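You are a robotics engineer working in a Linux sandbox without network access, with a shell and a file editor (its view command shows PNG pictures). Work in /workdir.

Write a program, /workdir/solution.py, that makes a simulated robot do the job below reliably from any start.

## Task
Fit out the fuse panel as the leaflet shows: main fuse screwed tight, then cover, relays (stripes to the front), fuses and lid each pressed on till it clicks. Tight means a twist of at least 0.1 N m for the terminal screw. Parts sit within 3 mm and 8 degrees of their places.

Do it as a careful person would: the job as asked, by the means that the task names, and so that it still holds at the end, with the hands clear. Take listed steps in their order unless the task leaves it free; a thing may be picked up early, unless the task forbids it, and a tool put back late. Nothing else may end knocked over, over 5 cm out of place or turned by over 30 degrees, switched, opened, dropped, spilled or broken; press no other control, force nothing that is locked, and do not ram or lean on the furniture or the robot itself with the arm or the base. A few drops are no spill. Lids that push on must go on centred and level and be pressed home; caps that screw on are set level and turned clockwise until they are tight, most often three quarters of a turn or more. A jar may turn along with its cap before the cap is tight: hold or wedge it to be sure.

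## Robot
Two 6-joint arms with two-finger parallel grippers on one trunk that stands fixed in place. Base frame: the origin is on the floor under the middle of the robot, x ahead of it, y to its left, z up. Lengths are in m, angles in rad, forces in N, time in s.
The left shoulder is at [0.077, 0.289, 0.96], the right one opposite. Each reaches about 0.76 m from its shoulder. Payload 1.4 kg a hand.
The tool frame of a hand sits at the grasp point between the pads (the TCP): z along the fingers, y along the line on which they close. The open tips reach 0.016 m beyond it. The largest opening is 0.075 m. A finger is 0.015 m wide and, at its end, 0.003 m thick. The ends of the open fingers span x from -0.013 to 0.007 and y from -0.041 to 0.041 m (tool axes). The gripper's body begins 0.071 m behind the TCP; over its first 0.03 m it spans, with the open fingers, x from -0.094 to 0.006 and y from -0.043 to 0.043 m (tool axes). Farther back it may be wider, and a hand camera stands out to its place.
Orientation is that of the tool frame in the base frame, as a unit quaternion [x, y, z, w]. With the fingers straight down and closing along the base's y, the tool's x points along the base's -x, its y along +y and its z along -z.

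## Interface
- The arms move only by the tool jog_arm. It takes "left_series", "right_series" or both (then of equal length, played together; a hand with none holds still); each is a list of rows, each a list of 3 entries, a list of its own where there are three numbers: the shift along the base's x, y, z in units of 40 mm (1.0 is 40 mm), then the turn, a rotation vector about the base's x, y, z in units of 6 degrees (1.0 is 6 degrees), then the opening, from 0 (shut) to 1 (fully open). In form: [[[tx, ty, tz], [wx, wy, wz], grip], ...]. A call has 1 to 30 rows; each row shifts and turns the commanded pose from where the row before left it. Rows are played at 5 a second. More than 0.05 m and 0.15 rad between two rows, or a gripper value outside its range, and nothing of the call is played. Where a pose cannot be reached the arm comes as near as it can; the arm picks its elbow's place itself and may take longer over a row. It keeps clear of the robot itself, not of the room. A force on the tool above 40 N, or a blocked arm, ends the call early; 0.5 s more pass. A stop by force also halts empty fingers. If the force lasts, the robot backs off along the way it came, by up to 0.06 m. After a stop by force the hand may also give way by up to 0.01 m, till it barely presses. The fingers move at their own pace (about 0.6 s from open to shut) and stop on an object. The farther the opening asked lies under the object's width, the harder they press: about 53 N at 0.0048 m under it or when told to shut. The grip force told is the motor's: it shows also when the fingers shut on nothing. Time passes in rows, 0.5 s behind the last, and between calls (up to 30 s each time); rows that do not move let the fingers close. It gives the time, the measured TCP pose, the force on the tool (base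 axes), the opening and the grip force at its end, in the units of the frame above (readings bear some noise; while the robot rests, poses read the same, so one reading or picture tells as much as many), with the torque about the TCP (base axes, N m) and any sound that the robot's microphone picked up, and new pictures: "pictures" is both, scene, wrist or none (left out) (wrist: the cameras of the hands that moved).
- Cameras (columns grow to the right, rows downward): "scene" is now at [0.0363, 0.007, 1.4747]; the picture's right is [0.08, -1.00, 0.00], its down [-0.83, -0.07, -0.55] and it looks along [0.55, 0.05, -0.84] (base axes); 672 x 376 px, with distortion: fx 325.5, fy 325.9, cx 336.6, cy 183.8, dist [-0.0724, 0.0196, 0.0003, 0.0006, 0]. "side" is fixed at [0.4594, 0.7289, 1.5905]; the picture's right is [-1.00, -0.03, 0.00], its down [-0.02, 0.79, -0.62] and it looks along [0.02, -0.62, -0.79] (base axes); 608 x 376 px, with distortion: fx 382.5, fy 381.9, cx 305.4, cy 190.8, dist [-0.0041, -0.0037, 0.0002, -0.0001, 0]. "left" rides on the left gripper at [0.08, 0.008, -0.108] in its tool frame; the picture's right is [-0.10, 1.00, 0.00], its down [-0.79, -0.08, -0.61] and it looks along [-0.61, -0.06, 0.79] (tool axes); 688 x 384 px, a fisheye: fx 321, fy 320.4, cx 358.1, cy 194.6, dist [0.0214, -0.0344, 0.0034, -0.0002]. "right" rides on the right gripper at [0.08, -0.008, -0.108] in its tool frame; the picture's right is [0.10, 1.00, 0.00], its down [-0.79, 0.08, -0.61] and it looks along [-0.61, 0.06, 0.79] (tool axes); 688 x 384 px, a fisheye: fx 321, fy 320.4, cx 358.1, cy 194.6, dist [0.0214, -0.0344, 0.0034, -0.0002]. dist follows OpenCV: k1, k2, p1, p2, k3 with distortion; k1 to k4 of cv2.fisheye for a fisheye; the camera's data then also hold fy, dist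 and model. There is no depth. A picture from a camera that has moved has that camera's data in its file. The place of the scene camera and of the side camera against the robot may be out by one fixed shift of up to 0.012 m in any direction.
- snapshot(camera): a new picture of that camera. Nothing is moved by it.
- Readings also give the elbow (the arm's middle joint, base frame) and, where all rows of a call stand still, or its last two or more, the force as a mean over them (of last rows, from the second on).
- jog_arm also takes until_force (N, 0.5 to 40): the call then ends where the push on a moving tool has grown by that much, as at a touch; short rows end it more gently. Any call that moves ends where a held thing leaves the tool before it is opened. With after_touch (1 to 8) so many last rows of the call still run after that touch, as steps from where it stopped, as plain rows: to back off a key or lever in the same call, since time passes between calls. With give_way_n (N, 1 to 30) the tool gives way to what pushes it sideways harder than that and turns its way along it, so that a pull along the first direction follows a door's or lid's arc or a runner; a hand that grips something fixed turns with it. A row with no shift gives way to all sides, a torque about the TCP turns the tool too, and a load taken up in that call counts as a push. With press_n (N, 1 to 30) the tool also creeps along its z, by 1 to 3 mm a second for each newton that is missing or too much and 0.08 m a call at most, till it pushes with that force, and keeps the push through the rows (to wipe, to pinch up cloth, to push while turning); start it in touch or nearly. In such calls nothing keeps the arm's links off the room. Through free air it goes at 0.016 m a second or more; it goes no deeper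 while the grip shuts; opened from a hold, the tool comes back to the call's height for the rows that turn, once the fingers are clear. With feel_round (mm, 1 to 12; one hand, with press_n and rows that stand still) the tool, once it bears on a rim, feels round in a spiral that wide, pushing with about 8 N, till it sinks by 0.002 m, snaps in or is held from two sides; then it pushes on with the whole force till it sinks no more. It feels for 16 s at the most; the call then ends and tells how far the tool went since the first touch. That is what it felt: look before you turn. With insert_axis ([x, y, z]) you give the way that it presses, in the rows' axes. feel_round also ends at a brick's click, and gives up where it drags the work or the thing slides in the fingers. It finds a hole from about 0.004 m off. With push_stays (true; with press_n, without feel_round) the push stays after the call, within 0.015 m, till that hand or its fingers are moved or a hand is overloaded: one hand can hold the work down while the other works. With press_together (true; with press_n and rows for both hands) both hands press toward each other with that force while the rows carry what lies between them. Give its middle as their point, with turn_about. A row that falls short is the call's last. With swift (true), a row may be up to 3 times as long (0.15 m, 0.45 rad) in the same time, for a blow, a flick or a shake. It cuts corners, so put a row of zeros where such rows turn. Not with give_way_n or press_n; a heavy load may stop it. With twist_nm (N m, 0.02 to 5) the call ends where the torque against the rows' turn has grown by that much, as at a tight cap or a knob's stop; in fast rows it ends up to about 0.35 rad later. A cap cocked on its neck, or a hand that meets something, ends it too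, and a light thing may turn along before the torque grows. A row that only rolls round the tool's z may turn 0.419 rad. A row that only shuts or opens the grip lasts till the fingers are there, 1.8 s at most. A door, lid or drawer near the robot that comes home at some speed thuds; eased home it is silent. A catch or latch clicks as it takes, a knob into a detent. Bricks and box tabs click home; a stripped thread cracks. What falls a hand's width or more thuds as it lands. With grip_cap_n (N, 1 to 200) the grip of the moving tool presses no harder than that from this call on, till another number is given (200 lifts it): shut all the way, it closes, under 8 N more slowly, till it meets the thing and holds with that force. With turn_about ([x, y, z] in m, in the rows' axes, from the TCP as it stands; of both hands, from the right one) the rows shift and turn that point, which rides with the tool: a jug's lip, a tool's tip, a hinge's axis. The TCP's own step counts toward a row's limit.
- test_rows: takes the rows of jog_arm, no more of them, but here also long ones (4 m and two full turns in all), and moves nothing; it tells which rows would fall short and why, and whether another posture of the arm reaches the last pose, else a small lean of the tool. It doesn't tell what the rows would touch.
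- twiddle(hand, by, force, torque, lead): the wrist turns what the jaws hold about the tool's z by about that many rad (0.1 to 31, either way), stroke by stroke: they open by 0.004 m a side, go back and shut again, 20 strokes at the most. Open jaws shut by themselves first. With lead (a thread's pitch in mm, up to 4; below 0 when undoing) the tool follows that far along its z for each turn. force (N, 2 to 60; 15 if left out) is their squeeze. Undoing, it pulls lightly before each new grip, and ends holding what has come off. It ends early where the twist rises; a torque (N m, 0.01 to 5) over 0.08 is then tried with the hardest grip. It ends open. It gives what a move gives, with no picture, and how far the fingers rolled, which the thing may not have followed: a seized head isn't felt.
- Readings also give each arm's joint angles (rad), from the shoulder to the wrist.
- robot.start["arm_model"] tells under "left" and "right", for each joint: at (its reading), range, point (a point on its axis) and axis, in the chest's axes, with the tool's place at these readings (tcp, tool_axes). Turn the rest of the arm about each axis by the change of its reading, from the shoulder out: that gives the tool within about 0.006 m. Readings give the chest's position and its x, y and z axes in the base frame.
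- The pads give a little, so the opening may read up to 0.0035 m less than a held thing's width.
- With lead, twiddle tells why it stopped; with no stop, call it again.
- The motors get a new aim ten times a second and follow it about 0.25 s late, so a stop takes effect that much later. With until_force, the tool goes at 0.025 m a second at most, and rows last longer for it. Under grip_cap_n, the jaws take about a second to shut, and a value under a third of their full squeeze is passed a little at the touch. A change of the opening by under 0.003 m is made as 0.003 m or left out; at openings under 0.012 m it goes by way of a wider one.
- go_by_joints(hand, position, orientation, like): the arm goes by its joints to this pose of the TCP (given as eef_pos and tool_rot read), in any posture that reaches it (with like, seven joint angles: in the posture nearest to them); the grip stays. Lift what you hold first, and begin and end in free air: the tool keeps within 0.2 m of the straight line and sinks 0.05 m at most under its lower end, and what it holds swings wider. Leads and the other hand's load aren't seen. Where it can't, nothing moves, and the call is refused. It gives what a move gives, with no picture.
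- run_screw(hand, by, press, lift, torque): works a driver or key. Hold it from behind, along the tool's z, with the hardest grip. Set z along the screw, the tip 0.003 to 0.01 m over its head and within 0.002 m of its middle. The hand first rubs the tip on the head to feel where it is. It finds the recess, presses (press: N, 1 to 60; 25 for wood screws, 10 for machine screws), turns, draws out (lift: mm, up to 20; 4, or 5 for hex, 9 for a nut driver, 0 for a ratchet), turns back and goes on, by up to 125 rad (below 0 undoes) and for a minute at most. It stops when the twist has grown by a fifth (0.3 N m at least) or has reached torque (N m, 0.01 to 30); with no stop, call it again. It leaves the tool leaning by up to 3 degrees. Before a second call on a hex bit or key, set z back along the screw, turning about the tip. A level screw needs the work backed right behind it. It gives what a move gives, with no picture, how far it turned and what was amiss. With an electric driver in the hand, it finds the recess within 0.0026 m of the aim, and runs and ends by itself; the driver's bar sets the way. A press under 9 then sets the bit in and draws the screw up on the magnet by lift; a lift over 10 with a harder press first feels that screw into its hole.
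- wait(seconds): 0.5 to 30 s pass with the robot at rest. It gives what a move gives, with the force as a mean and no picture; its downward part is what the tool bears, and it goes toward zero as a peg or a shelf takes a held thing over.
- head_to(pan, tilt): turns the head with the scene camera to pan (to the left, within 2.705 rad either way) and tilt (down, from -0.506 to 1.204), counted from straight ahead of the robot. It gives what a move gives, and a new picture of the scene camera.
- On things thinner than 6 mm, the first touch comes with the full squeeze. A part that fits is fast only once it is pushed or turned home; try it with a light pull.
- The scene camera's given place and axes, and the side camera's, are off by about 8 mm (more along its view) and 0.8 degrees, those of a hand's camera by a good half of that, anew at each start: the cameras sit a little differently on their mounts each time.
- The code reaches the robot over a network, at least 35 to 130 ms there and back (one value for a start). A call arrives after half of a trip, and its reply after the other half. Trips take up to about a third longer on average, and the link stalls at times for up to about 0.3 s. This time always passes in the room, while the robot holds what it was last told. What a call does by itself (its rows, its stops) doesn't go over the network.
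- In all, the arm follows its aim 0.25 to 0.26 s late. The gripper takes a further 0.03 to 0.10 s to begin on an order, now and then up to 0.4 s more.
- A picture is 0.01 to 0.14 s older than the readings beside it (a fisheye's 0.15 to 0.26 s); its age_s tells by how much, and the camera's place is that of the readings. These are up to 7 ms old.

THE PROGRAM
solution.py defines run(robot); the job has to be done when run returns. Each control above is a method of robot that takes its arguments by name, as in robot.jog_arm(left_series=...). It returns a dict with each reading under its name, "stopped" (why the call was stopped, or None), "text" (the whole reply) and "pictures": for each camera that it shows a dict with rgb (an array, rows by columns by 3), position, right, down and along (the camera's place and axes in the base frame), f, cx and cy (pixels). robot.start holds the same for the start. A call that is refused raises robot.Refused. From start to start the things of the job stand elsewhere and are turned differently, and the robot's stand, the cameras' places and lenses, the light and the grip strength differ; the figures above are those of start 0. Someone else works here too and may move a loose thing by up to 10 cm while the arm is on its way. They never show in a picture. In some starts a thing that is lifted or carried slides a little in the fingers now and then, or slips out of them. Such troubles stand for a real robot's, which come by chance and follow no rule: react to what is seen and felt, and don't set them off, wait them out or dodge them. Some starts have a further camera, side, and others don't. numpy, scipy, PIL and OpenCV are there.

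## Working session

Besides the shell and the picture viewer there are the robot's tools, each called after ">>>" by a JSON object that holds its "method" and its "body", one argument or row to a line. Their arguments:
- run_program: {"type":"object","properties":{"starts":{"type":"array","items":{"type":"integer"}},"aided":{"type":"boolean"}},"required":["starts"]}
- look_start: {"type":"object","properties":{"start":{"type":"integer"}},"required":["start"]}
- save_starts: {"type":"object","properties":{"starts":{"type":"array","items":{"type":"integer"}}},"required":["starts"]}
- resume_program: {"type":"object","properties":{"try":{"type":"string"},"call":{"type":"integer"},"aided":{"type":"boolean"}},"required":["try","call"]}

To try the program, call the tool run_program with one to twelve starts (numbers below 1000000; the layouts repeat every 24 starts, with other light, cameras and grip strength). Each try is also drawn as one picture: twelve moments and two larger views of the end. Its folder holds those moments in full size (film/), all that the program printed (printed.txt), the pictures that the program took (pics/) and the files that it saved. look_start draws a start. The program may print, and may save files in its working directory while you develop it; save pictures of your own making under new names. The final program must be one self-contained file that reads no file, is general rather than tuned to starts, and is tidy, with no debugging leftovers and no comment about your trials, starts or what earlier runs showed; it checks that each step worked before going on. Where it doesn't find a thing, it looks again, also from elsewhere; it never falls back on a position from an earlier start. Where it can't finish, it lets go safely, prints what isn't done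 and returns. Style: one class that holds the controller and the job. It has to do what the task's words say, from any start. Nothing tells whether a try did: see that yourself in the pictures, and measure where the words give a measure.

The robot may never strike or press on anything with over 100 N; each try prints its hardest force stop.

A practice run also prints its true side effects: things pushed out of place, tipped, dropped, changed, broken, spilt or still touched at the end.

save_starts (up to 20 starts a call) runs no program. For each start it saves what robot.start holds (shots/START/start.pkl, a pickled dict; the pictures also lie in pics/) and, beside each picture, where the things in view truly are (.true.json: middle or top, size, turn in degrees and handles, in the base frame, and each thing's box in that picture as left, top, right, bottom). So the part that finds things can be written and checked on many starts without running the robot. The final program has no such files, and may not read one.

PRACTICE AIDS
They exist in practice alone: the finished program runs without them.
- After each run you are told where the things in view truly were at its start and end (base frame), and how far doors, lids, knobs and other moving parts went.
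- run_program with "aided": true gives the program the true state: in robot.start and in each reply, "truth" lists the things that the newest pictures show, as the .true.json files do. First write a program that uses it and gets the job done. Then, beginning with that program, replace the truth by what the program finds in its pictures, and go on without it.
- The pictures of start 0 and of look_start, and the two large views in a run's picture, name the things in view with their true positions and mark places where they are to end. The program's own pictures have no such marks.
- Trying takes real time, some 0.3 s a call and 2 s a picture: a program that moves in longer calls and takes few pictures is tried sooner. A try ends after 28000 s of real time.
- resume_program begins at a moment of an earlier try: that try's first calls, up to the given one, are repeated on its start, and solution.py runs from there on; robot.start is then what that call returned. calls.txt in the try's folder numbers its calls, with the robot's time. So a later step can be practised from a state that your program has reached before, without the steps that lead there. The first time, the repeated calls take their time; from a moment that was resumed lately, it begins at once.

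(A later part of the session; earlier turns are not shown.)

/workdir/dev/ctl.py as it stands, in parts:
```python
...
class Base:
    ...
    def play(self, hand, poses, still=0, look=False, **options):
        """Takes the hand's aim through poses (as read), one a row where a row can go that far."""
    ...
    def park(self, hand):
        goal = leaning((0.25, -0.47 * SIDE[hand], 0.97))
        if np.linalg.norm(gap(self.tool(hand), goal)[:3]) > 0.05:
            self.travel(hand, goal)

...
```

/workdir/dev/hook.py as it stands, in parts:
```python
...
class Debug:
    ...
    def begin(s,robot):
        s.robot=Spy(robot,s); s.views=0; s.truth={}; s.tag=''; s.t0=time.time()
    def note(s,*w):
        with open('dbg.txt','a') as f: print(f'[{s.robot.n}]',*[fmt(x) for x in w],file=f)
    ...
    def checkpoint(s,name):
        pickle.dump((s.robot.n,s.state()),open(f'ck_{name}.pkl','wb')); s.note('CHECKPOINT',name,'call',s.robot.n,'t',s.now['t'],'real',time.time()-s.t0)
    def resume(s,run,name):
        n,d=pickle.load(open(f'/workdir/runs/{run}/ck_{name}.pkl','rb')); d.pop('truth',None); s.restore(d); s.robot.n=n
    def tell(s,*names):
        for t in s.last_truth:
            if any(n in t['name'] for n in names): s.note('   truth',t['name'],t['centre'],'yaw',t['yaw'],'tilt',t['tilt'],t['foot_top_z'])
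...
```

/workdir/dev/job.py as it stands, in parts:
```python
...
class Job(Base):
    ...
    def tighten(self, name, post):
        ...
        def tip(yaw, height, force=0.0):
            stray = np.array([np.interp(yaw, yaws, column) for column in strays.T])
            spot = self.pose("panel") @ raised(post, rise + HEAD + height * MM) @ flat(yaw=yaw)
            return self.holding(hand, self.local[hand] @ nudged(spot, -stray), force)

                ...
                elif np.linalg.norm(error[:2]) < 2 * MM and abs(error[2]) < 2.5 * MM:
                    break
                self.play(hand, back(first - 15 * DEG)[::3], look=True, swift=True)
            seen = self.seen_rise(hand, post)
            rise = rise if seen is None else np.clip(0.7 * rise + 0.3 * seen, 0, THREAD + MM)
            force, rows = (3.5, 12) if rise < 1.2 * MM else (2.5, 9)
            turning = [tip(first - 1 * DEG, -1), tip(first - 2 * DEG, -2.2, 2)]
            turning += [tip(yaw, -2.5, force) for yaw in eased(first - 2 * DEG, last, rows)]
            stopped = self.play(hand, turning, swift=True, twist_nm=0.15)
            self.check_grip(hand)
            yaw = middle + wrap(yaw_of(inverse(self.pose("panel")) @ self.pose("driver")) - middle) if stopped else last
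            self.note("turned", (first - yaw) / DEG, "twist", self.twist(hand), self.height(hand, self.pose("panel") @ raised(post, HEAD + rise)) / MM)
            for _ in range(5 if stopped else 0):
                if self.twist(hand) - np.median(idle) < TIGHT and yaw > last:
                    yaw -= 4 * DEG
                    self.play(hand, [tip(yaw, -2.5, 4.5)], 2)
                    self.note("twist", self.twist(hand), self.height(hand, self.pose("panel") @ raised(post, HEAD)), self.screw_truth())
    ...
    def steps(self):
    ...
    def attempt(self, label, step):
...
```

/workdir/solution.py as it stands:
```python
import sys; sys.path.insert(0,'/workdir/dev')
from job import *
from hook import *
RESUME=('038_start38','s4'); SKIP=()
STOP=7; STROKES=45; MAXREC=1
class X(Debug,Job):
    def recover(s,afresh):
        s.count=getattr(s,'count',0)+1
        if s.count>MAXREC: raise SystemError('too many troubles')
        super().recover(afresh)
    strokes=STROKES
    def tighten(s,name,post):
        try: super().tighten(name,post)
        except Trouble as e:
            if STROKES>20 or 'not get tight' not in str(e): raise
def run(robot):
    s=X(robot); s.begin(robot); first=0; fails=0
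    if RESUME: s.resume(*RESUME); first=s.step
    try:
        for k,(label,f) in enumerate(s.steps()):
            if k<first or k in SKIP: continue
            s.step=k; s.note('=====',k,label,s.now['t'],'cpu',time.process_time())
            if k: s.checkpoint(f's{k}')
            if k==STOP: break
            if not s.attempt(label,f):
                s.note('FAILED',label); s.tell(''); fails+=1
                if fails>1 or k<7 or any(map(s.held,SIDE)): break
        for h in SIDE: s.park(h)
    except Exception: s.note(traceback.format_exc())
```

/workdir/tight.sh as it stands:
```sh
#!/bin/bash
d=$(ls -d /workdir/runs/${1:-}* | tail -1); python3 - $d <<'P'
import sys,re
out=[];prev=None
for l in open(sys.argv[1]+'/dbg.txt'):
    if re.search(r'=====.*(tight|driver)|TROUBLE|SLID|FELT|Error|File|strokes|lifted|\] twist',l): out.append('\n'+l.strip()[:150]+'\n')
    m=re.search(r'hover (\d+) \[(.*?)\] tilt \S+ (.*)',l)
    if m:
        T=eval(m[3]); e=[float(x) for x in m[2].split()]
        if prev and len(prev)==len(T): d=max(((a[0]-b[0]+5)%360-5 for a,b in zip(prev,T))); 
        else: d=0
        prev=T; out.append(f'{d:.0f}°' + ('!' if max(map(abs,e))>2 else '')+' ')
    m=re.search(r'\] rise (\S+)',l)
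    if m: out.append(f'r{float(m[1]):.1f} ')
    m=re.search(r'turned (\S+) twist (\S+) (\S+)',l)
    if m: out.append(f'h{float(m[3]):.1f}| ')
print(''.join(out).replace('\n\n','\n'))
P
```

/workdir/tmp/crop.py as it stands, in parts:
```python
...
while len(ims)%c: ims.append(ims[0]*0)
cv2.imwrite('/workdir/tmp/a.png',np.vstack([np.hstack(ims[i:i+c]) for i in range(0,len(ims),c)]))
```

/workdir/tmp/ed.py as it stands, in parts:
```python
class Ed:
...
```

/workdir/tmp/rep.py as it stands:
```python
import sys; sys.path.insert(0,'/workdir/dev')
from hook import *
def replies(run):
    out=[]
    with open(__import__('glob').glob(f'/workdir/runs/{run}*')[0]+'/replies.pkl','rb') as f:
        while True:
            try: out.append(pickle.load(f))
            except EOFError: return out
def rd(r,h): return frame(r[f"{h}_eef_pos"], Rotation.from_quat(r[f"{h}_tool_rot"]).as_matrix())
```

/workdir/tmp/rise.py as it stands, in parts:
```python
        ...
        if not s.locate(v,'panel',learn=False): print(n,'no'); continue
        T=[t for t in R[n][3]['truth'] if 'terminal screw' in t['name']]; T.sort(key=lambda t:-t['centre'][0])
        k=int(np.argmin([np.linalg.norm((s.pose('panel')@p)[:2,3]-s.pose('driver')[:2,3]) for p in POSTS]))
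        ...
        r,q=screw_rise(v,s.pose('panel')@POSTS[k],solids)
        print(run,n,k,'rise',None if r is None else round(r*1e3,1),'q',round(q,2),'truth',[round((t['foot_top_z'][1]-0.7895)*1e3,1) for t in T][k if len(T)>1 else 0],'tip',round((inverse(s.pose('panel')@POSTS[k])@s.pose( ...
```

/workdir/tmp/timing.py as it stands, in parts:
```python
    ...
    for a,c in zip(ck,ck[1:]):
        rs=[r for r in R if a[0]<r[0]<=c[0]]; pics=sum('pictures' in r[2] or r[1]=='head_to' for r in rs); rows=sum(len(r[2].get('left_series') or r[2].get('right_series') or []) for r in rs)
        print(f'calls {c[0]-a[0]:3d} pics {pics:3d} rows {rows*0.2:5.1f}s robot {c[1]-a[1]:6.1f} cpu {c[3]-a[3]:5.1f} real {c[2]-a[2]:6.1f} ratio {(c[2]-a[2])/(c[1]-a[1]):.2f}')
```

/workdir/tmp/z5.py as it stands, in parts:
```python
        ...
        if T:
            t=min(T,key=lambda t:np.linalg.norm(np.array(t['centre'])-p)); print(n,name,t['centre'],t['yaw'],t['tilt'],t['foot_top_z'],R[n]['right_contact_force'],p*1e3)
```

```bash
cd /workdir && ./tight.sh 039; echo; echo ------; ./tight.sh 040; echo; grep -E "hover|turned|off seat|rise" runs/040_start38/dbg.txt | cut -c1-200 | sed -n 1,60p
```

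```text
[52] ===== 4 tightening screw 0 106.50 cpu 0.51
[59] strokes 116.00 from 75.19
0° r5.6 h-1.8| 90°! 0°! 0° r5.4 h-3.6| 91° r5.0 h-2.8| 86° r4.8 h-2.9| 91° r4.6 h-2.6| 93° r4.4 h9.7| 0° r4.6 h-1.3| 88° r4.4 h0.1| 89° r4.4 h-2.5| 93° r3.8 h-1.9| 89°! r3.6 h-2.7| 90° r3.0 h-2.4| 90° r3.0 h-2.2| 91° r3.0 h-3.0| 89° r3.2 h-3.0| 89° r2.8 h-2.7| 91° r2.6 h-2.5| 90° r2.4 h-3.8| 90° r2.4 h-3.2| 90° r2.4 h-3.8| 90° r2.0 h-3.2| 90°! 0° r1.8 h-3.0| 90° r1.8 h-3.6| 90° r1.6 h-3.7| 90°! 0° 0° r1.2 h-3.1| 
[121] twist 0.0217 -0.0037 [(-109.0, 0.795), (-95.0, 0.79)]
[122] twist 0.27 -0.0035 [(-109.0, 0.795), (-96.0, 0.79)]
[123] lifted [(-109.0, 0.795), (-96.0, 0.79)]
[123] ===== 5 tightening screw 1 334.70 cpu 39.33
[123] strokes 128.00 from 75.39
84° r5.6 h-2.7| 82° r4.8 h-2.5| 90° r5.0 h-2.8| 90° r5.0 h-2.6| 
[136] SLID [0.31 1.81 3.56] [ 1.15 -0.14  0.04]
90° r4.4 h-2.9| 89° r4.0 h-2.8| 90° r4.4 h-3.2| 90° r3.8 h-2.3| 90° r3.8 h-3.4| 90° r3.4 h-3.4| 90° r3.4 h-2.6| 46° r2.8 h-2.8| 44° r2.8 h-2.4| 90° r2.8 h-4.0| 91° r3.0 h-2.8| 53° r2.6 h-3.2| 0° r2.6 h-2.8| 17°! r3.0 h-2.9| 0° r2.6 h-2.2| 0° r2.4 h-2.7| 0° r2.8 h-2.7| 17° r2.8 h-2.4| 48° r2.8 h-2.6| 0° r2.6 h-2.9| 44° r2.6 h-1.7| 47° r2.2 h-2.2| 0° r2.6 h-1.7| 0° r2.6 h-2.8| 0° r2.6 h-3.0| 0° r2.4 h-2.0| 0° r2.4 h-2.0| 0° r2.6 h-2.5| 0° r2.4 h-2.3| 0° r2.6 h-2.1| 1° r2.4 h-3.0| 0° r2.2 h-2.2| 0° r2.4 h-2.4| 0° r2.4 h-2.2| 0° r2.4 h-2.6| 0° r2.6 h-2.5| 1° r2.6 h-2.5| 2° r2.8 h-2.8| 1° r2.6 h-2.2| 0° r2.4 h-1.5| 1° r2.4 h-2.5| 
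[218] TROUBLE tightening screw 1 the screw 1 does not get tight
[218] strokes 128.00 from 75.39
1° 0° r2.4 h-3.1| 0° r2.4 h-1.9| 1° r2.6 h-1.3| 17° r2.2 h-3.0| 0° r2.2 h-3.0| 0° r2.4 h-1.9| 8° r2.4 h-1.9| 0° r2.4 h-3.3| 31° r2.6 h-2.1| 0° r2.6 h-2.2| 0° r2.4 h-5.6| 1° r2.2 h-4.8| 10° r2.4 h-6.4| 1° r2.6 h-5.4| 1° r2.6 h-5.0| 0° r2.4 h-5.4| 2° r2.0 h-5.7| 1° r2.2 h-5.1| 1° r2.4 h-5.1| 0° r2.6 h-5.0| 0° r2.4 h-5.2| 0° r2.4 h-5.7| 0° r2.4 h-4.7| 0°! r2.4 h-5.9| 2° r2.4 h-5.7| 1° r2.6 h-4.1| 0° r2.4 h-3.3| 0° r2.4 h-5.3| 0° r2.4 h-4.2| 0° r2.6 h-5.0| 0° r2.4 h-4.6| 0° r2.2 h-5.1| 0° r2.6 h-4.3| 0° r2.4 h-4.6| 0° r2.4 h-5.6| 1° r2.6 h-5.6| 0° r2.4 h-5.2| 0° r2.4 h-6.0| 0° r2.4 h-5.5| 8° r2.4 h-5.5| 0° r2.2 h-4.9| 0° r2.2 h-5.3| 0° r2.4 h-5.2| 0° r2.4 h-6.4| 0° r2.2 h-6.7| 
[314] TROUBLE tightening screw 1 the screw 1 does not get tight
[328] TROUBLE tightening screw 1 the stand is not where it was seen
[333] TROUBLE tightening screw 1 the stand is not where it was seen
[338] TROUBLE tightening screw 1 the stand is not where it was seen
[338] ===== 6 screwdriver put back 979.20 cpu 92.47


------

[52] ===== 4 tightening screw 0 106.50 cpu 0.41
[59] strokes 112.00 from 73.19
[62] SLID [ 3.69  2.04 -2.79] [ 0.57 -0.56  0.10]
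0°! 
[66] FELT [-0.01 -0.00  1.36] dz -1.04 tcp [-5.78  0.03 76.14] tilt 40.95 F [-2.90 -1.40  2.70]
0°! 0° r5.0 h-3.9| 85° r4.8 h-4.1| 90° r4.8 h-3.6| 4° r4.8 h-3.9| 86° r4.6 h-4.3| 90°! r3.8 h-3.7| 86° r4.0 h-3.4| 90° r3.8 h-4.2| 90° 
[86] FELT [-0.13 -0.04  0.12] dz -0.0047 tcp [-5.51  0.28 76.74] tilt 40.59 F [ 0.60 -0.90  8.00]
0°! 0° r3.6 h-4.0| 90° r3.8 h-4.3| 4° r3.6 h-3.9| 86° r3.8 h-3.9| 90° r3.2 h-4.5| 90° r3.2 h-4.2| 90° r2.6 h-4.4| 90° r2.8 h-4.5| 90° r3.0 h-5.1| 90° 
[108] FELT [ 0.04 -0.06 -0.14] dz 0.0781 tcp [-5.01  0.28 77.14] tilt 41.46 F [ 1.20 -1.60  5.30]
0° r2.8 h-4.9| 90° r2.6 h-4.8| 90° r2.2 h-4.7| 89° r2.2 h-4.7| 87° r2.0 h-4.4| 50° r2.0 h-4.7| 0° r2.0 h-4.5| 0° r2.0 h-4.1| 2° r1.8 h-4.8| 42° 
[129] FELT [-0.11  0.02 -0.22] dz 0.24 tcp [-4.33  0.25 77.46] tilt 41.60 F [-3.30 -1.30  5.10]
0° r2.0 h-5.1| 90° r1.8 h-4.3| 90° r1.6 h-4.5| 38° r1.4 h-5.8| 53° r1.4 h-4.9| 
[141] twist 0.21 -0.0050 [(-109.0, 0.795), (-93.0, 0.79)]
[142] twist 0.29 -0.0045 [(-109.0, 0.795), (-96.0, 0.79)]
[143] lifted [(-109.0, 0.795), (-96.0, 0.79)]
[143] ===== 5 tightening screw 1 391.60 cpu 56.42
[143] strokes 128.00 from 75.39
82° 
[149] FELT [ 0.19  0.01 -0.18] dz -0.0032 tcp [-3.92  0.37 77.77] tilt 41.72 F [-3.30 -1.00  4.20]
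0° r5.2 h-3.1| 38° r5.2 h-2.8| 0° r4.6 h-2.5| 0° r5.0 h-2.8| 44° r5.2 h-3.1| 90° r4.8 h-2.5| 50° r5.2 h-2.6| 0° r5.2 h-2.9| 0° 
[168] FELT [ 0.36 -0.01 -0.39] dz 0.0516 tcp [-3.74  0.32 78.19] tilt 41.97 F [-3.00 -1.60  4.30]
0° r4.6 h-2.5| 0° r5.0 h-3.0| 0° r4.6 h-2.6| 0° r4.8 h-2.2| 0° r4.8 h-2.0| 0° r5.0 h-2.3| 0° r5.0 h-2.6| 
[184] TROUBLE tightening screw 1 the screw 1 does not get tight
[184] strokes 128.00 from 75.39
0° 
[190] FELT [ 0.18 -0.08 -0.25] dz 0.0504 tcp [-3.39  0.14 77.05] tilt 44.51 F [-0.60 -0.30  6.20]
0°! 0° r4.6 h-3.8| 40° r4.6 h-3.9| 90° r4.0 h-3.8| 90° r4.0 h-3.6| 90° r3.8 h-3.8| 90° r3.4 h-6.8| 0° r4.2 h-2.7| 49° r3.4 h-2.2| 47° 
[210] FELT [ 0.14 -0.05 -0.44] dz 0.19 tcp [-2.68  0.15 75.27] tilt 46.86 F [-3.40 -1.30  2.40]
0° r3.2 h-3.3| 84° 
[215] FELT [ 1.37 -0.10 -4.03] dz 1.99 tcp [-2.36  0.18 71.89] tilt 45.99 F [-0.60 -0.50  3.90]
0° r3.4 h-3.0| 47° r3.0 h-3.4| 43° r3.2 h-3.4| 59° r2.8 h-3.5| 0° r3.2 h-3.6| 0° r3.0 h-3.0| 0° r2.8 h-2.4| 1° r2.8 h-2.5| 0° 
[234] FELT [ 0.13 -0.05 -0.54] dz 0.28 tcp [-1.76  0.17 72.25] tilt 46.10 F [ 2.10 -0.20  4.90]
0° r2.6 h-2.0| 0° r2.4 h-2.9| 0° r3.0 h-2.3| 0° r3.0 h-1.9| 
[244] TROUBLE tightening screw 1 the screw 1 does not get tight
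File "solution.py", line 25, in run
File "/workdir/dev/job.py", line 617, in attempt
File "solution.py", line 9, in recover
if s.count>MAXREC: raise SystemError('too many troubles')
SystemError: too many troubles


[60] off seat [-3.14 -3.55 18.56] [-0.56  0.88 -0.24] F [-3.00 -1.20 -1.10] 132.00
[61] off seat [-3.72  0.18  6.16] [0.08 1.32 0.10] F [ 0.90 -0.10 -1.20] 133.50
[65] hover 0 [1.35 2.75 3.12] tilt 39.53 [(-109.0, 0.795), (-113.0, 0.795)]
[68] hover 0 [0.60 2.17 0.76] tilt 41.12 [(-109.0, 0.795), (-113.0, 0.795)]
[69] hover 0 [0.40 1.13 0.68] tilt 41.09 [(-109.0, 0.795), (-113.0, 0.795)]
[69] rise 5.00 0.94 [(-109.0, 0.795), (-113.0, 0.795)]
[70] off seat [ 0.27  1.03 -3.91] [ -0.15  -0.20 -24.57] F [-0.50 -1.40 -0.30] 159.10
[70] turned 98.00 twist 0.0189 -3.91
[71] hover 1 [ 1.61 -1.03 -0.07] tilt 41.05 [(-109.0, 0.795), (162.0, 0.795)]
[71] rise 4.80 0.93 [(-109.0, 0.795), (162.0, 0.795)]
[72] off seat [ 1.21 -0.13 -4.11] [  0.15  -0.39 -24.65] F [-2.40 -2.40 -0.30] 166.40
[72] turned 98.00 twist 0.0493 -4.11
[73] hover 2 [ 0.04 -0.51  0.35] tilt 40.96 [(-109.0, 0.795), (72.0, 0.795)]
[73] rise 4.80 0.93 [(-109.0, 0.795), (72.0, 0.795)]
[74] off seat [ 1.57 -0.26 -3.61] [ -0.06  -0.58 -24.94] F [-3.70 -2.20 -0.50] 173.60
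[74] turned 98.00 twist 0.0629 -3.61
[75] hover 3 [ 0.98 -0.15 -0.02] tilt 41.45 [(-109.0, 0.795), (68.0, 0.795)]
[75] rise 4.80 0.93 [(-109.0, 0.795), (68.0, 0.795)]
[76] off seat [ 1.00 -0.42 -3.87] [ -0.04  -0.16 -24.71] F [-2.20 -3.70 -1.10] 180.70
[76] turned 98.00 twist 0.0452 -3.87
[77] hover 4 [-0.65 -0.31  1.13] tilt 41.28 [(-109.0, 0.795), (-18.0, 0.795)]
[77] rise 4.60 0.95 [(-109.0, 0.795), (-18.0, 0.795)]
[78] off seat [ 1.10  0.11 -4.35] [ -0.04  -0.20 -24.45] F [-2.70 -2.90  0.80] 187.90
[78] turned 98.00 twist 0.10 -4.35
[79] hover 5 [-0.60 -0.19 -2.40] tilt 40.38 [(-109.0, 0.795), (-108.0, 0.794)]
[79] rise 3.80 0.92 [(-109.0, 0.795), (-108.0, 0.794)]
[80] off seat [ 1.18  0.14 -3.73] [  0.10  -0.36 -24.54] F [-1.40 -3.10  0.70] 195.30
[80] turned 98.00 twist 0.0306 -3.73
[81] hover 6 [0.62 0.26 1.05] tilt 40.45 [(-109.0, 0.795), (166.0, 0.794)]
[81] rise 4.00 0.92 [(-109.0, 0.795), (166.0, 0.794)]
[82] off seat [ 1.49 -0.64 -3.37] [ -0.13  -0.39 -24.78] F [1.20 2.40 4.30] 202.60
[82] turned 98.00 twist 0.0234 -3.37
[83] hover 7 [-0.49  0.74 -0.05] tilt 40.46 [(-109.0, 0.795), (76.0, 0.794)]
[83] rise 3.80 0.91 [(-109.0, 0.795), (76.0, 0.794)]
[84] off seat [ 0.49  0.95 -4.20] [  0.16  -0.22 -24.75] F [-2.10 -3.30  0.00] 208.70
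[84] turned 98.00 twist 0.0527 -4.20
[85] hover 8 [-0.54 -0.16  0.29] tilt 40.80 [(-109.0, 0.795), (-14.0, 0.794)]
[88] hover 8 [0.37 2.14 0.47] tilt 40.66 [(-109.0, 0.795), (-14.0, 0.794)]
[89] hover 8 [ 0.05 -0.25  0.56] tilt 40.44 [(-109.0, 0.795), (-14.0, 0.794)]
[89] rise 3.60 0.92 [(-109.0, 0.795), (-14.0, 0.794)]
[90] off seat [ 0.71  1.23 -4.05] [ -0.09  -0.23 -24.68] F [-4.20 -2.20  1.80] 224.40
[90] turned 98.00 twist 0.0928 -4.05
[91] hover 9 [-0.16 -0.83  0.17] tilt 40.73 [(-109.0, 0.795), (-104.0, 0.793)]
[91] rise 3.80 0.91 [(-109.0, 0.795), (-104.0, 0.793)]
[92] off seat [ 0.77  0.74 -4.33] [ -0.06  -0.17 -24.50] F [-4.00 -2.70 -0.70] 230.50
[92] turned 98.00 twist 0.0743 -4.33
[93] hover 10 [ 0.59  0.21 -0.09] tilt 40.87 [(-109.0, 0.795), (-108.0, 0.793)]
[93] rise 3.60 0.90 [(-109.0, 0.795), (-108.0, 0.793)]
[94] off seat [ 1.01  0.36 -3.90] [ -0.11  -0.39 -24.55] F [-3.00 -2.80  0.80] 236.60
[94] turned 98.00 twist 0.0933 -3.90
[95] hover 11 [-0.33 -0.63  0.09] tilt 41.23 [(-109.0, 0.795), (166.0, 0.793)]
[95] rise 3.80 0.85 [(-109.0, 0.795), (166.0, 0.793)]
[96] off seat [ 0.66  0.21 -3.94] [ -0.18   0.21 -24.56] F [-2.00 -2.70 -0.50] 243.70
[96] turned 98.00 twist 0.0476 -3.94
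[97] hover 12 [ 0.74 -0.09  0.23] tilt 41.38 [(-109.0, 0.795), (76.0, 0.793)]
[97] rise 3.20 0.91 [(-109.0, 0.795), (76.0, 0.793)]
[98] off seat [ 0.65  0.43 -4.46] [ -0.12  -0.04 -24.86] F [-2.80 -3.00 -0.60] 249.80
[98] turned 98.00 twist 0.0822 -4.46
[99] hover 13 [-0.20 -0.80 -0.35] tilt 41.41 [(-109.0, 0.795), (-14.0, 0.793)]
[99] rise 3.20 0.92 [(-109.0, 0.795), (-14.0, 0.793)]
```

```bash
cd /workdir && cat > tmp/tt.py <<'E'
import sys; sys.path.insert(0,'/workdir/tmp')
from rep import *
R=replies(sys.argv[1]); a,b=int(sys.argv[2]),int(sys.argv[3])
first=True
for n,k,kw,r in R:
    if not a<=n<=b: continue
    T=r.get('truth') or []
    D=[t for t in T if 'driver' in t['name'] and 'stand' not in t['name']]
    S=[t for t in T if 'terminal screw' in t['name']]
    if first: print(D,S); first=False
    if not D or not S: print(n,'-'); continue
    d=D[0]; c=np.array(d['centre']); s=min(S,key=lambda t:np.linalg.norm(np.array(t['centre'])[:2]-c[:2]))
    print(n,'T' if 'twist_nm' in kw else ' ',len(kw.get('right_series',[])),'off',(c-s['centre'])[:2]*1e3,'foot-top',round((d['foot_top_z'][0]-s['foot_top_z'][1])*1e3),'tilt',d['tilt'],'yaw',d['yaw'],'syaw',s['yaw'],'stilt',s['tilt'],'F',r['right_contact_force'])
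E
python3 tmp/tt.py 040 143 215
```

```text
[] [{'name': 'terminal screw', 'centre': [0.539, -0.053, 0.787], 'size': [0.011, 0.011, 0.016], 'yaw': -109.0, 'tilt': 0, 'foot_top_z': [0.779, 0.795]}, {'name': 'terminal screw', 'centre': [0.591, -0.053, 0.782], 'size': [0.011, 0.011, 0.016], 'yaw': -96.0, 'tilt': 0, 'foot_top_z': [0.774, 0.79]}]
143 -
144 -
145 -
146 -
147 -
148 -
149 -
150 -
151 -
152 -
153 -
154 -
155 -
156 -
157 -
158 -
159 -
160 -
161 -
162 -
163 -
164 -
165 -
166 -
167 -
168 -
169 -
170 -
171 -
172 -
173 -
174 -
175 -
176 -
177 -
178 -
179 -
180 -
181 -
182 -
183 -
184 -
185 -
186 -
187 -
188 -
189 -
190 -
191 -
192 -
193 -
194 -
195 -
196 -
197 -
198 -
199 -
200 -
201 -
202 -
203 -
204 -
205 -
206 -
207 -
208 -
209 -
210 -
211 -
212 -
213 -
214 -
215 -
```

```bash
cd /workdir && cat > tmp/tt2.py <<'E'
import sys; sys.path.insert(0,'/workdir/tmp')
from rep import *
R=replies('040')
names={}
for n,k,kw,r in R:
    for t in r.get('truth') or []: names.setdefault(t['name'],[]).append(n)
for k,v in names.items(): print(k,len(v),v[:3],v[-3:])
for n,k,kw,r in R:
    if n in (55,56,57,58,59,60,70): print(n,[t for t in r.get('truth') or [] if 'driver' in t['name']])
E
python3 tmp/tt2.py; python3 tmp/crop.py 040 160 161 162 163 164 165 --cols 3 2>&1 | tail -3; ls runs/040_start38/v | sed -n 1,400p | tr '\n' ' ' | cut -c1-1500; cat tmp/crop.py
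```

```text
main fuse 192 [53, 54, 55] [242, 243, 244]
green fuse 384 [53, 53, 54] [243, 244, 244]
yellow fuse 384 [53, 53, 54] [243, 244, 244]
red fuse 192 [53, 54, 55] [242, 243, 244]
orange fuse 384 [53, 53, 54] [243, 244, 244]
blue fuse 192 [53, 54, 55] [242, 243, 244]
blue relay 192 [53, 54, 55] [242, 243, 244]
white relay 384 [53, 53, 54] [243, 244, 244]
brown relay 192 [53, 54, 55] [242, 243, 244]
terminal screw 384 [53, 53, 54] [243, 244, 244]
terminal cover 192 [53, 54, 55] [242, 243, 244]
55 []
56 []
57 []
58 []
59 []
60 []
70 []
    im=cv2.imread(f'{run}/v/{int(n):04d}.jpg')[y0:y1,x0:x1].copy(); im=cv2.resize(im,None,fx=k,fy=k,interpolation=cv2.INTER_AREA if k<1 else cv2.INTER_CUBIC); cv2.putText(im,n,(4,16),0,0.5,(0,255,255),1,cv2.LINE_AA); ims.append(im)
       ~~~~~~~~~~~~~~~~~~~~~~~~~~~~~~~~~~~~~~~^^^^^^^^^^^^^
TypeError: 'NoneType' object is not subscriptable
0053.jpg 0053.pkl 0054.jpg 0054.pkl 0055.jpg 0055.pkl 0056.jpg 0056.pkl 0060.jpg 0060.pkl 0061.jpg 0061.pkl 0062.jpg 0062.pkl 0063.jpg 0063.pkl 0064.jpg 0064.pkl 0065.jpg 0065.pkl 0066.jpg 0066.pkl 0068.jpg 0068.pkl 0069.jpg 0069.pkl 0071.jpg 0071.pkl 0073.jpg 0073.pkl 0075.jpg 0075.pkl 0077.jpg 0077.pkl 0079.jpg 0079.pkl 0081.jpg 0081.pkl 0083.jpg 0083.pkl 0085.jpg 0085.pkl 0086.jpg 0086.pkl 0088.jpg 0088.pkl 0089.jpg 0089.pkl 0091.jpg 0091.pkl 0093.jpg 0093.pkl 0095.jpg 0095.pkl 0097.jpg 0097.pkl 0099.jpg 0099.pkl 0101.jpg 0101.pkl 0103.jpg 0103.pkl 0105.jpg 0105.pkl 0107.jpg 0107.pkl 0108.jpg 0108.pkl 0110.jpg 0110.pkl 0112.jpg 0112.pkl 0114.jpg 0114.pkl 0116.jpg 0116.pkl 0118.jpg 0118.pkl 0120.jpg 0120.pkl 0122.jpg 0122.pkl 0124.jpg 0124.pkl 0126.jpg 0126.pkl 0128.jpg 0128.pkl 0129.jpg 0129.pkl 0131.jpg 0131.pkl 0133.jpg 0133.pkl 0135.jpg 0135.pkl 0137.jpg 0137.pkl 0139.jpg 0139.pkl 0144.jpg 0144.pkl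 0145.jpg 0145.pkl 0146.jpg 0146.pkl 0147.jpg 0147.pkl 0148.jpg 0148.pkl 0149.jpg 0149.pkl 0151.jpg 0151.pkl 0153.jpg 0153.pkl 0155.jpg 0155.pkl 0157.jpg 0157.pkl 0159.jpg 0159.pkl 0161.jpg 0161.pkl 0163.jpg 0163.pkl 0165.jpg 0165.pkl 0167.jpg 0167.pkl 0168.jpg 0168.pkl 0170.jpg 0170.pkl 0172.jpg 0172.pkl 0174.jpg 0174.pkl 0176.jpg 0176.pkl 0178.jpg 0178.pkl 0180.jpg 0180.pkl 0182.jpg 0182.pkl 0185.jpg 0185.pkl 0186.jpg 0186.pkl 0187.jpg 0187.pkl 0188.jpg 0188.pkl 0189.jpg 0189.pkl 0190.jpg 0190.pkl 0192.jpg 0192.pkl 0193.jpg 0193.pkl 0195.jpg 0195.pkl 0197.jpg 0197.pkl 0199.j
import sys,cv2,numpy as np,glob
# usage: crop.py run n1 n2 ... [--box x0,y0,x1,y1] [--cols k] [--k zoom]
a=sys.argv[1:]; opt={'--box':'400,130,960,560','--cols':'2','--k':'1'}
for k in list(opt):
    if k in a: i=a.index(k); opt[k]=a[i+1]; del a[i:i+2]
run=glob.glob(f'/workdir/runs/{a[0]}*')[0]; x0,y0,x1,y1=map(int,opt['--box'].split(',')); c=int(opt['--cols']); k=float(opt['--k'])
ims=[]
for n in a[1:]:
    im=cv2.imread(f'{run}/v/{int(n):04d}.jpg')[y0:y1,x0:x1].copy(); im=cv2.resize(im,None,fx=k,fy=k,interpolation=cv2.INTER_AREA if k<1 else cv2.INTER_CUBIC); cv2.putText(im,n,(4,16),0,0.5,(0,255,255),1,cv2.LINE_AA); ims.append(im)
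while len(ims)%c: ims.append(ims[0]*0)
cv2.imwrite('/workdir/tmp/a.png',np.vstack([np.hstack(ims[i:i+c]) for i in range(0,len(ims),c)]))
```

```bash
cd /workdir && python3 tmp/crop.py 040 157 159 161 163 --cols 2 --box 300,0,1100,768 --k 0.9; ls runs/040_start38 runs/040_start38/film
```

```text
runs/040_start38:
calls.txt
ck_s4.pkl
ck_s5.pkl
dbg.txt
film
film.png
pics
printed.txt
replies.pkl
solution.py
v

runs/040_start38/film:
00_106s.png
01_128s.png
02_156s.png
03_188s.png
04_221s.png
05_262s.png
06_310s.png
07_365s.png
08_429s.png
09_505s.png
10_597s.png
11_684s.png
```

View /workdir/tmp/a.png

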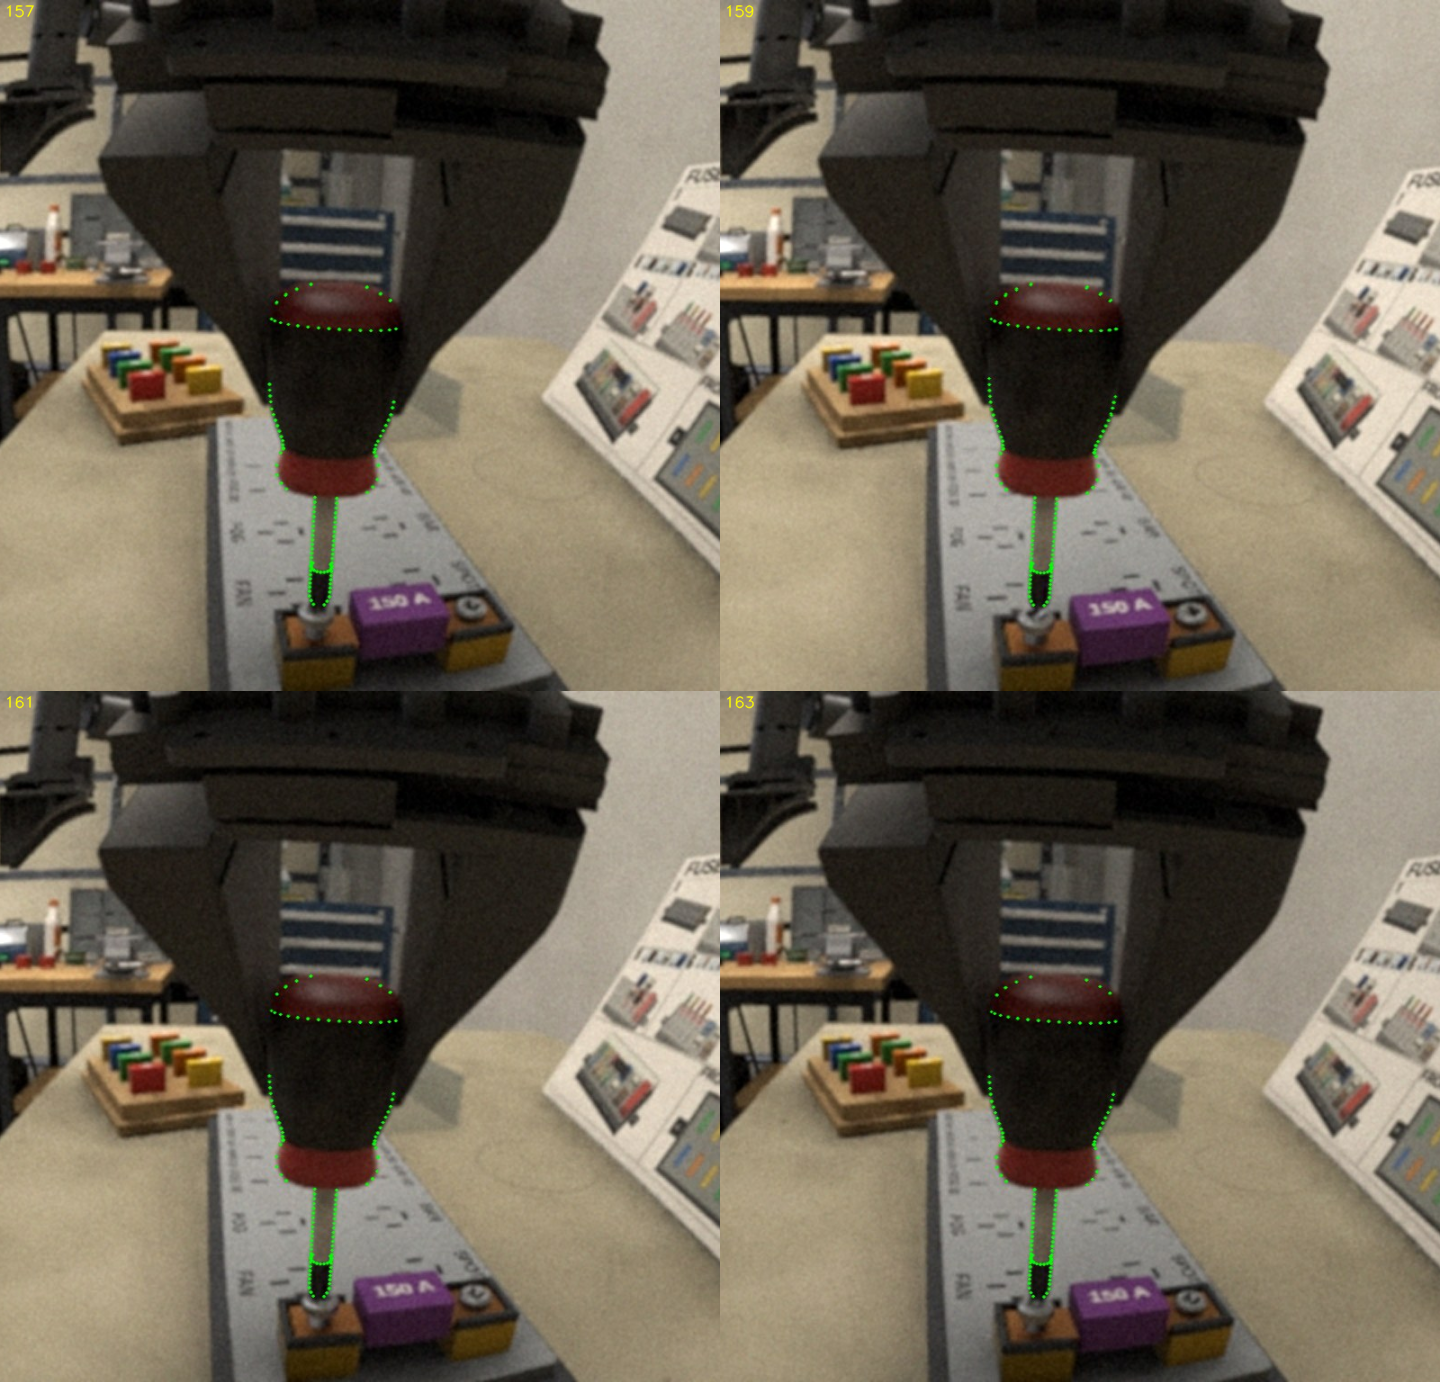

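```bash
cd /workdir && for r in runs/0{09,10,11,12,13,14,15,16,17,18,19,20,21,22,23,24,25,26,27,28,29,30,31,32,33,34,35,36,37}*; do echo "$r $(grep -c -i -E 'stroke|twist' $r/dbg.txt 2>/dev/null) $(wc -l < $r/solution.py) $(grep -m1 -E 'RESUME' $r/solution.py | cut -c1-100)"; done; ls tmp
```

```text
runs/009_start16 0 31 
runs/010_start16 0 31 
runs/011_start16 0 28 
runs/012_start16 0 24 
runs/013_start16 0 22 
runs/014_start16 0 22 
runs/015_start16 24 27 
runs/016_start16 23 35 
runs/017_start16 0 38 
runs/018_start16 32 33 
runs/019_start16 0 19 
runs/020_start16 0 32 
runs/021_start16 1 33 
runs/022_start16 20 36 
runs/023_start16 0 36 
runs/024_start16 0 30 
runs/025_start16 0 30 
runs/026_start16 0 18 RESUME=None
runs/027_start16 0 18 RESUME=('026_start16','s4')
runs/028_start16 0 16 
runs/029_start16 50 18 RESUME=('026_start16','s4')
runs/030_start16 7 59 
runs/031_start16 8 18 RESUME=('026_start16','s4')
runs/032_start16 0 18 RESUME=('026_start16','s2'); SKIP=(2,3,4)
runs/033_start16 0 27 
runs/034_start16 0 39 
runs/035_start16 0 27 
runs/036_start16 0 17 
runs/037_start16 0 20 
S.npy
a.png
all.py
b.png
ba.py
ba2.py
ba3.py
ba4.py
ba5.py
c.png
crop.py
drv.pkl
drv_at.pkl
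dry.py
ed.py
eyes.pkl
fit_cover.pkl
fit_fuse.pkl
fit_lid.pkl
fit_mf.pkl
fit_relay.pkl
joints.py
layouts.pkl
m1.png
m2.png
m3.png
m_all.py
m_fing.py
m_fing2.py
m_mf.py
m_panel.py
m_panel2.py
m_panel3.py
m_scene0.png
m_scene1.png
m_side0.png
m_side1.png
mk_layouts.py
mm.png
mm.py
mont.py
o0.png
o0.txt
o1.png
o1.txt
obs.pkl
obs2.pkl
obs3.pkl
off.py
out.txt
ov.py
p.out
panelfit.pkl
panelposes.pkl
prof.py
rep.py
rise.py
stale.py
stale.txt
t1.py
t10.py
t11.py
t12.py
t13.py
t14.py
t15.py
t16.py
t17.py
t18.py
t2.py
t20.py
t21.py
t22.py
t23.py
t24.py
t25.py
t26.py
t27.py
t28.py
t29.py
t3.py
t30.py
t31.py
t32.py
t33.py
t34.py
t35.py
t36.py
t4.py
t5.py
t6.py
t7.py
t8.py
t9.py
tags.py
timing.py
tt.py
tt2.py
z.png
z.py
z1.py
z2.py
z3.py
z4.py
z5.py
z6.py
z7.py
z8.py
z9.py
```

```bash
cd /workdir && grep -E "hover|turned|off seat" runs/040_start38/dbg.txt | awk -F'[][]' '$2>=149 && $2<=205' | grep -v turned | cut -c1-150
```

```text
[151] hover 0 [1.05 0.75 0.51] tilt 41.48 [(-109.0, 0.795), (-96.0, 0.79)]
[152] off seat [-0.33  0.80 -3.06] [  0.14   0.24 -22.48] F [-2.40 -3.00  0.60] 417.30
[153] hover 1 [-0.15  0.65 -0.62] tilt 41.38 [(-147.0, 0.795), (-96.0, 0.79)]
[154] off seat [-0.53  1.23 -2.76] [  0.24   0.10 -22.11] F [-1.40 -1.60 -0.70] 423.30
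[155] hover 2 [-1.38 -0.10 -0.23] tilt 41.63 [(-147.0, 0.795), (-96.0, 0.79)]
[156] off seat [-0.25  0.70 -2.47] [  0.29  -0.01 -22.44] F [-1.60 -2.70  1.00] 429.30
[157] hover 3 [ 0.35 -0.80  0.30] tilt 41.56 [(-147.0, 0.795), (-96.0, 0.79)]
[158] off seat [-0.80  0.80 -2.84] [  0.29   0.15 -22.30] F [-0.50 -2.70 -1.00] 435.50
[159] hover 4 [0.94 1.33 1.23] tilt 41.68 [(169.0, 0.795), (-96.0, 0.79)]
[160] off seat [ 0.04  0.89 -3.08] [  0.41  -0.13 -22.18] F [-1.40 -1.60 -0.30] 441.70
[161] hover 5 [-0.68 -0.00 -1.25] tilt 41.58 [(79.0, 0.795), (-96.0, 0.79)]
[162] off seat [-0.04  0.32 -2.49] [  0.36  -0.07 -22.48] F [-2.00 -1.60 -1.10] 447.70
[163] hover 6 [ 0.43 -0.24  1.02] tilt 41.54 [(29.0, 0.795), (-96.0, 0.79)]
[164] off seat [-0.24  1.22 -2.60] [  0.35  -0.09 -22.54] F [-1.80 -1.90 -0.40] 453.80
[165] hover 7 [ 0.38 -0.24  1.12] tilt 41.82 [(29.0, 0.795), (-96.0, 0.79)]
[166] off seat [-0.11  0.97 -2.88] [  0.29   0.15 -22.49] F [-2.20 -1.80  0.60] 459.90
[167] hover 8 [-0.28 -0.79 -0.84] tilt 41.69 [(29.0, 0.795), (-96.0, 0.79)]
[170] hover 8 [ 0.11  1.35 -0.14] tilt 41.77 [(29.0, 0.795), (-96.0, 0.79)]
[171] off seat [-0.24  1.57 -2.52] [  0.37   0.19 -22.29] F [-1.30 -1.80  0.00] 471.70
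[172] hover 9 [-0.23 -0.84 -0.04] tilt 42.06 [(29.0, 0.795), (-96.0, 0.79)]
[173] off seat [-0.28  0.69 -2.99] [  0.27   0.14 -22.64] F [-1.00 -2.10 -0.70] 477.90
[174] hover 10 [-0.60 -0.52 -0.43] tilt 42.35 [(29.0, 0.795), (-96.0, 0.79)]
[175] off seat [-0.65  0.74 -2.64] [  0.29   0.33 -22.49] F [-2.10 -2.00  0.40] 484.00
[176] hover 11 [ 0.17 -0.20  0.22] tilt 42.08 [(29.0, 0.795), (-96.0, 0.79)]
[177] off seat [-1.42  1.16 -2.23] [  0.42   0.19 -22.66] F [-1.30 -2.50  0.30] 490.10
[178] hover 12 [-0.13 -0.02  0.30] tilt 42.18 [(30.0, 0.795), (-96.0, 0.79)]
[179] off seat [-0.74  1.32 -2.04] [  0.65   0.08 -22.30] F [-1.40 -2.50 -1.40] 496.20
[180] hover 13 [-0.12 -1.08  0.58] tilt 42.29 [(30.0, 0.795), (-96.0, 0.79)]
[181] off seat [-0.44  0.37 -2.34] [  0.41   0.21 -22.43] F [-0.10 -3.00 -0.50] 502.20
[182] hover 14 [-0.59 -0.36 -0.07] tilt 42.33 [(30.0, 0.795), (-96.0, 0.79)]
[183] off seat [ 0.23  0.01 -2.63] [  0.59   0.17 -22.65] F [-1.40 -2.60 -0.20] 508.30
[185] off seat [-1.42  1.11 15.12] [0.10 0.13 0.15] F [ 0.60  0.50 -1.10] 512.80
[186] off seat [-0.15 -0.11 11.33] [ 0.09 -0.15  0.12] F [0.10 0.60 0.50] 514.10
[189] hover 0 [-0.38  1.84 -0.31] tilt 44.48 [(30.0, 0.795), (-96.0, 0.79)]
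[192] hover 0 [-0.11  2.15 -0.88] tilt 44.41 [(30.0, 0.795), (-96.0, 0.79)]
[193] hover 0 [ 0.19 -0.04 -0.06] tilt 44.32 [(30.0, 0.795), (-96.0, 0.79)]
[194] off seat [-0.50  1.52 -3.81] [  0.10   0.04 -21.90] F [-0.60 -1.60  0.90] 534.20
[195] hover 1 [0.22 0.07 0.37] tilt 44.38 [(-10.0, 0.795), (-96.0, 0.79)]
[196] off seat [ 0.29  0.69 -3.94] [  0.36  -0.07 -22.20] F [-1.10 -1.50 -0.60] 540.40
[197] hover 2 [ 0.46 -0.85  0.40] tilt 44.61 [(-100.0, 0.795), (-96.0, 0.79)]
[198] off seat [-0.37  1.32 -3.79] [  0.33   0.16 -22.19] F [-1.00 -3.20  0.10] 546.40
[199] hover 3 [ 0.52 -0.33  0.27] tilt 44.55 [(170.0, 0.794), (-96.0, 0.79)]
[200] off seat [ 0.16  0.91 -3.65] [  0.11  -0.17 -22.13] F [ 0.50 -0.80  0.10] 552.50
[201] hover 4 [-0.86 -0.15 -0.01] tilt 44.80 [(80.0, 0.794), (-96.0, 0.79)]
[202] off seat [ 0.12  1.20 -3.77] [  0.23   0.02 -22.11] F [-0.50 -2.00  0.30] 558.60
[203] hover 5 [-0.66 -0.02 -0.35] tilt 44.02 [(-10.0, 0.794), (-96.0, 0.79)]
[204] off seat [-6.52  0.13 -6.80] [ -0.20   1.03 -21.78] F [-1.40 -1.80 -0.60] 565.60
[205] hover 6 [-1.25 -0.57 -0.48] tilt 44.57 [(-10.0, 0.794), (-96.0, 0.79)]
```

```bash
cd /workdir && cat tmp/ed.py && python3 - <<'E'
import sys; sys.path.insert(0,'tmp')
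from ed import Ed
with Ed('dev/job.py') as e:
    e("force, rows = (3.5, 12) if rise < 1.2 * MM else (2.5, 9)","force, rows = 7, 12 if rise < 1.2 * MM else 9")
    e("turning = [tip(first - 1 * DEG, -1), tip(first - 2 * DEG, -2.2, 2)]","turning = [tip(first - 1 * DEG, -1), tip(first - 2 * DEG, -2.5, 3)]")
    e("self.play(hand, [tip(yaw, -2.5, 4.5)], 2)","self.play(hand, [tip(yaw, -2.5, 8)], 2)")
E
cat > dev/main_dev.py <<'E'
import sys; sys.path.insert(0,'/workdir/dev')
from job import *
from hook import *
RESUME=('038_start38','s4'); ORDER=[5,4,6]
STROKES=45; MAXREC=0
class X(Debug,Job):
    def recover(s,afresh):
        s.count=getattr(s,'count',0)+1
        if s.count>MAXREC: raise SystemError('too many troubles')
        super().recover(afresh)
    strokes=STROKES
    def tighten(s,name,post):
        try: super().tighten(name,post)
        except Trouble as e:
            if STROKES>20 or 'not get tight' not in str(e): raise
def run(robot):
    s=X(robot); s.begin(robot); first=0; fails=0
    if RESUME: s.resume(*RESUME); first=s.step
    try:
        for k in ORDER or range(first,21):
            label,f=next(itertools.islice(s.steps(),k,None))
            s.step=k; s.note('=====',k,label,s.now['t'],'cpu',time.process_time())
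            if k: s.checkpoint(f's{k}')
            if not s.attempt(label,f):
                s.note('FAILED',label); s.tell(''); fails+=1
                if fails>1 or k<7 or any(map(s.held,SIDE)): break
        s.checkpoint('end')
        for h in SIDE: s.park(h)
    except Exception: s.note(traceback.format_exc())
E
cp dev/main_dev.py solution.py
```

```text
class Ed:
    def __init__(s,p): s.p='/workdir/'+p; s.s=open(s.p).read()
    def __enter__(s): return s
    def __exit__(s,*a):
        if a[0] is None: open(s.p,'w').write(s.s)
    def __call__(s,a,b,n=1):
        assert s.s.count(a)>=1,('MISSING',a)
        assert n==0 or s.s.count(a)==n,('COUNT',s.s.count(a),a)
        s.s=s.s.replace(a,b)
    def between(s,a,b,new):
        i=s.s.index(a); j=s.s.index(b,i+1); s.s=s.s[:i]+new+s.s[j:]
```

>>> {"method": "resume_program", "body": {
  "try": "038_start38",
  "call": 52,
  "aided": true
}}

```text
start 38: the program ran to its end; ended at 589 s after 168 calls; force stops 0; side effects: none; picture: runs/041_start38/film.png
truly, at the start (base frame, m): main fuse middle [0.62, -0.152, 0.763], turned -102.0 degrees; green fuse middle [0.475, 0.329, 0.771], turned -68.0 degrees; yellow fuse middle [0.417, 0.344, 0.771], turned -68.0 degrees; red fuse middle [0.458, 0.244, 0.771], turned -68.0 degrees; orange fuse middle [0.489, 0.295, 0.771], turned -68.0 degrees; blue fuse middle [0.431, 0.31, 0.771], turned -68.0 degrees; orange fuse middle [0.462, 0.362, 0.771], turned -68.0 degrees; yellow fuse middle [0.503, 0.262, 0.771], turned -68.0 degrees; green fuse middle [0.445, 0.277, 0.771], turned -68.0 degrees; blue relay middle [0.449, -0.191, 0.773], turned 175.0 degrees; white relay middle [0.402, -0.127, 0.773], turned -95.0 degrees; white relay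 middle [0.454, -0.131, 0.773], turned -95.0 degrees; brown relay middle [0.397, -0.186, 0.773], turned -5.0 degrees; terminal cover middle [0.744, -0.316, 0.755], turned -5.0 degrees; fuse panel lid middle [0.635, 0.351, 0.772], turned -81.0 degrees; stubby screwdriver middle [0.477, -0.315, 0.794], turned -87.0 degrees
truly, at the end (base frame, m): main fuse middle [0.565, -0.053, 0.787], turned -90.0 degrees; green fuse middle [0.475, 0.329, 0.771], turned -68.0 degrees; yellow fuse middle [0.417, 0.344, 0.771], turned -68.0 degrees; red fuse middle [0.458, 0.244, 0.771], turned -68.0 degrees; orange fuse middle [0.489, 0.295, 0.771], turned -68.0 degrees; blue fuse middle [0.431, 0.31, 0.771], turned -68.0 degrees; orange fuse middle [0.462, 0.362, 0.771], turned -68.0 degrees; yellow fuse middle [0.503, 0.262, 0.771], turned -68.0 degrees; green fuse middle [0.445, 0.277, 0.771], turned -68.0 degrees; blue relay middle [0.449, -0.191, 0.773], turned 175.0 degrees; white relay middle [0.402, -0.127, 0.773], turned -95.0 degrees; white relay middle [0.454, -0.131, 0.773], turned -95.0 degrees; brown relay middle [0.397, -0.186, 0.773], turned -5.0 degrees; terminal screw middle [0.539, -0.053, 0.782], turned -96.0 degrees; terminal screw middle [0.59, -0.053, 0.782], turned -114.0 degrees; terminal cover middle [0.744, -0.316, 0.755], turned -5.0 degrees
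```

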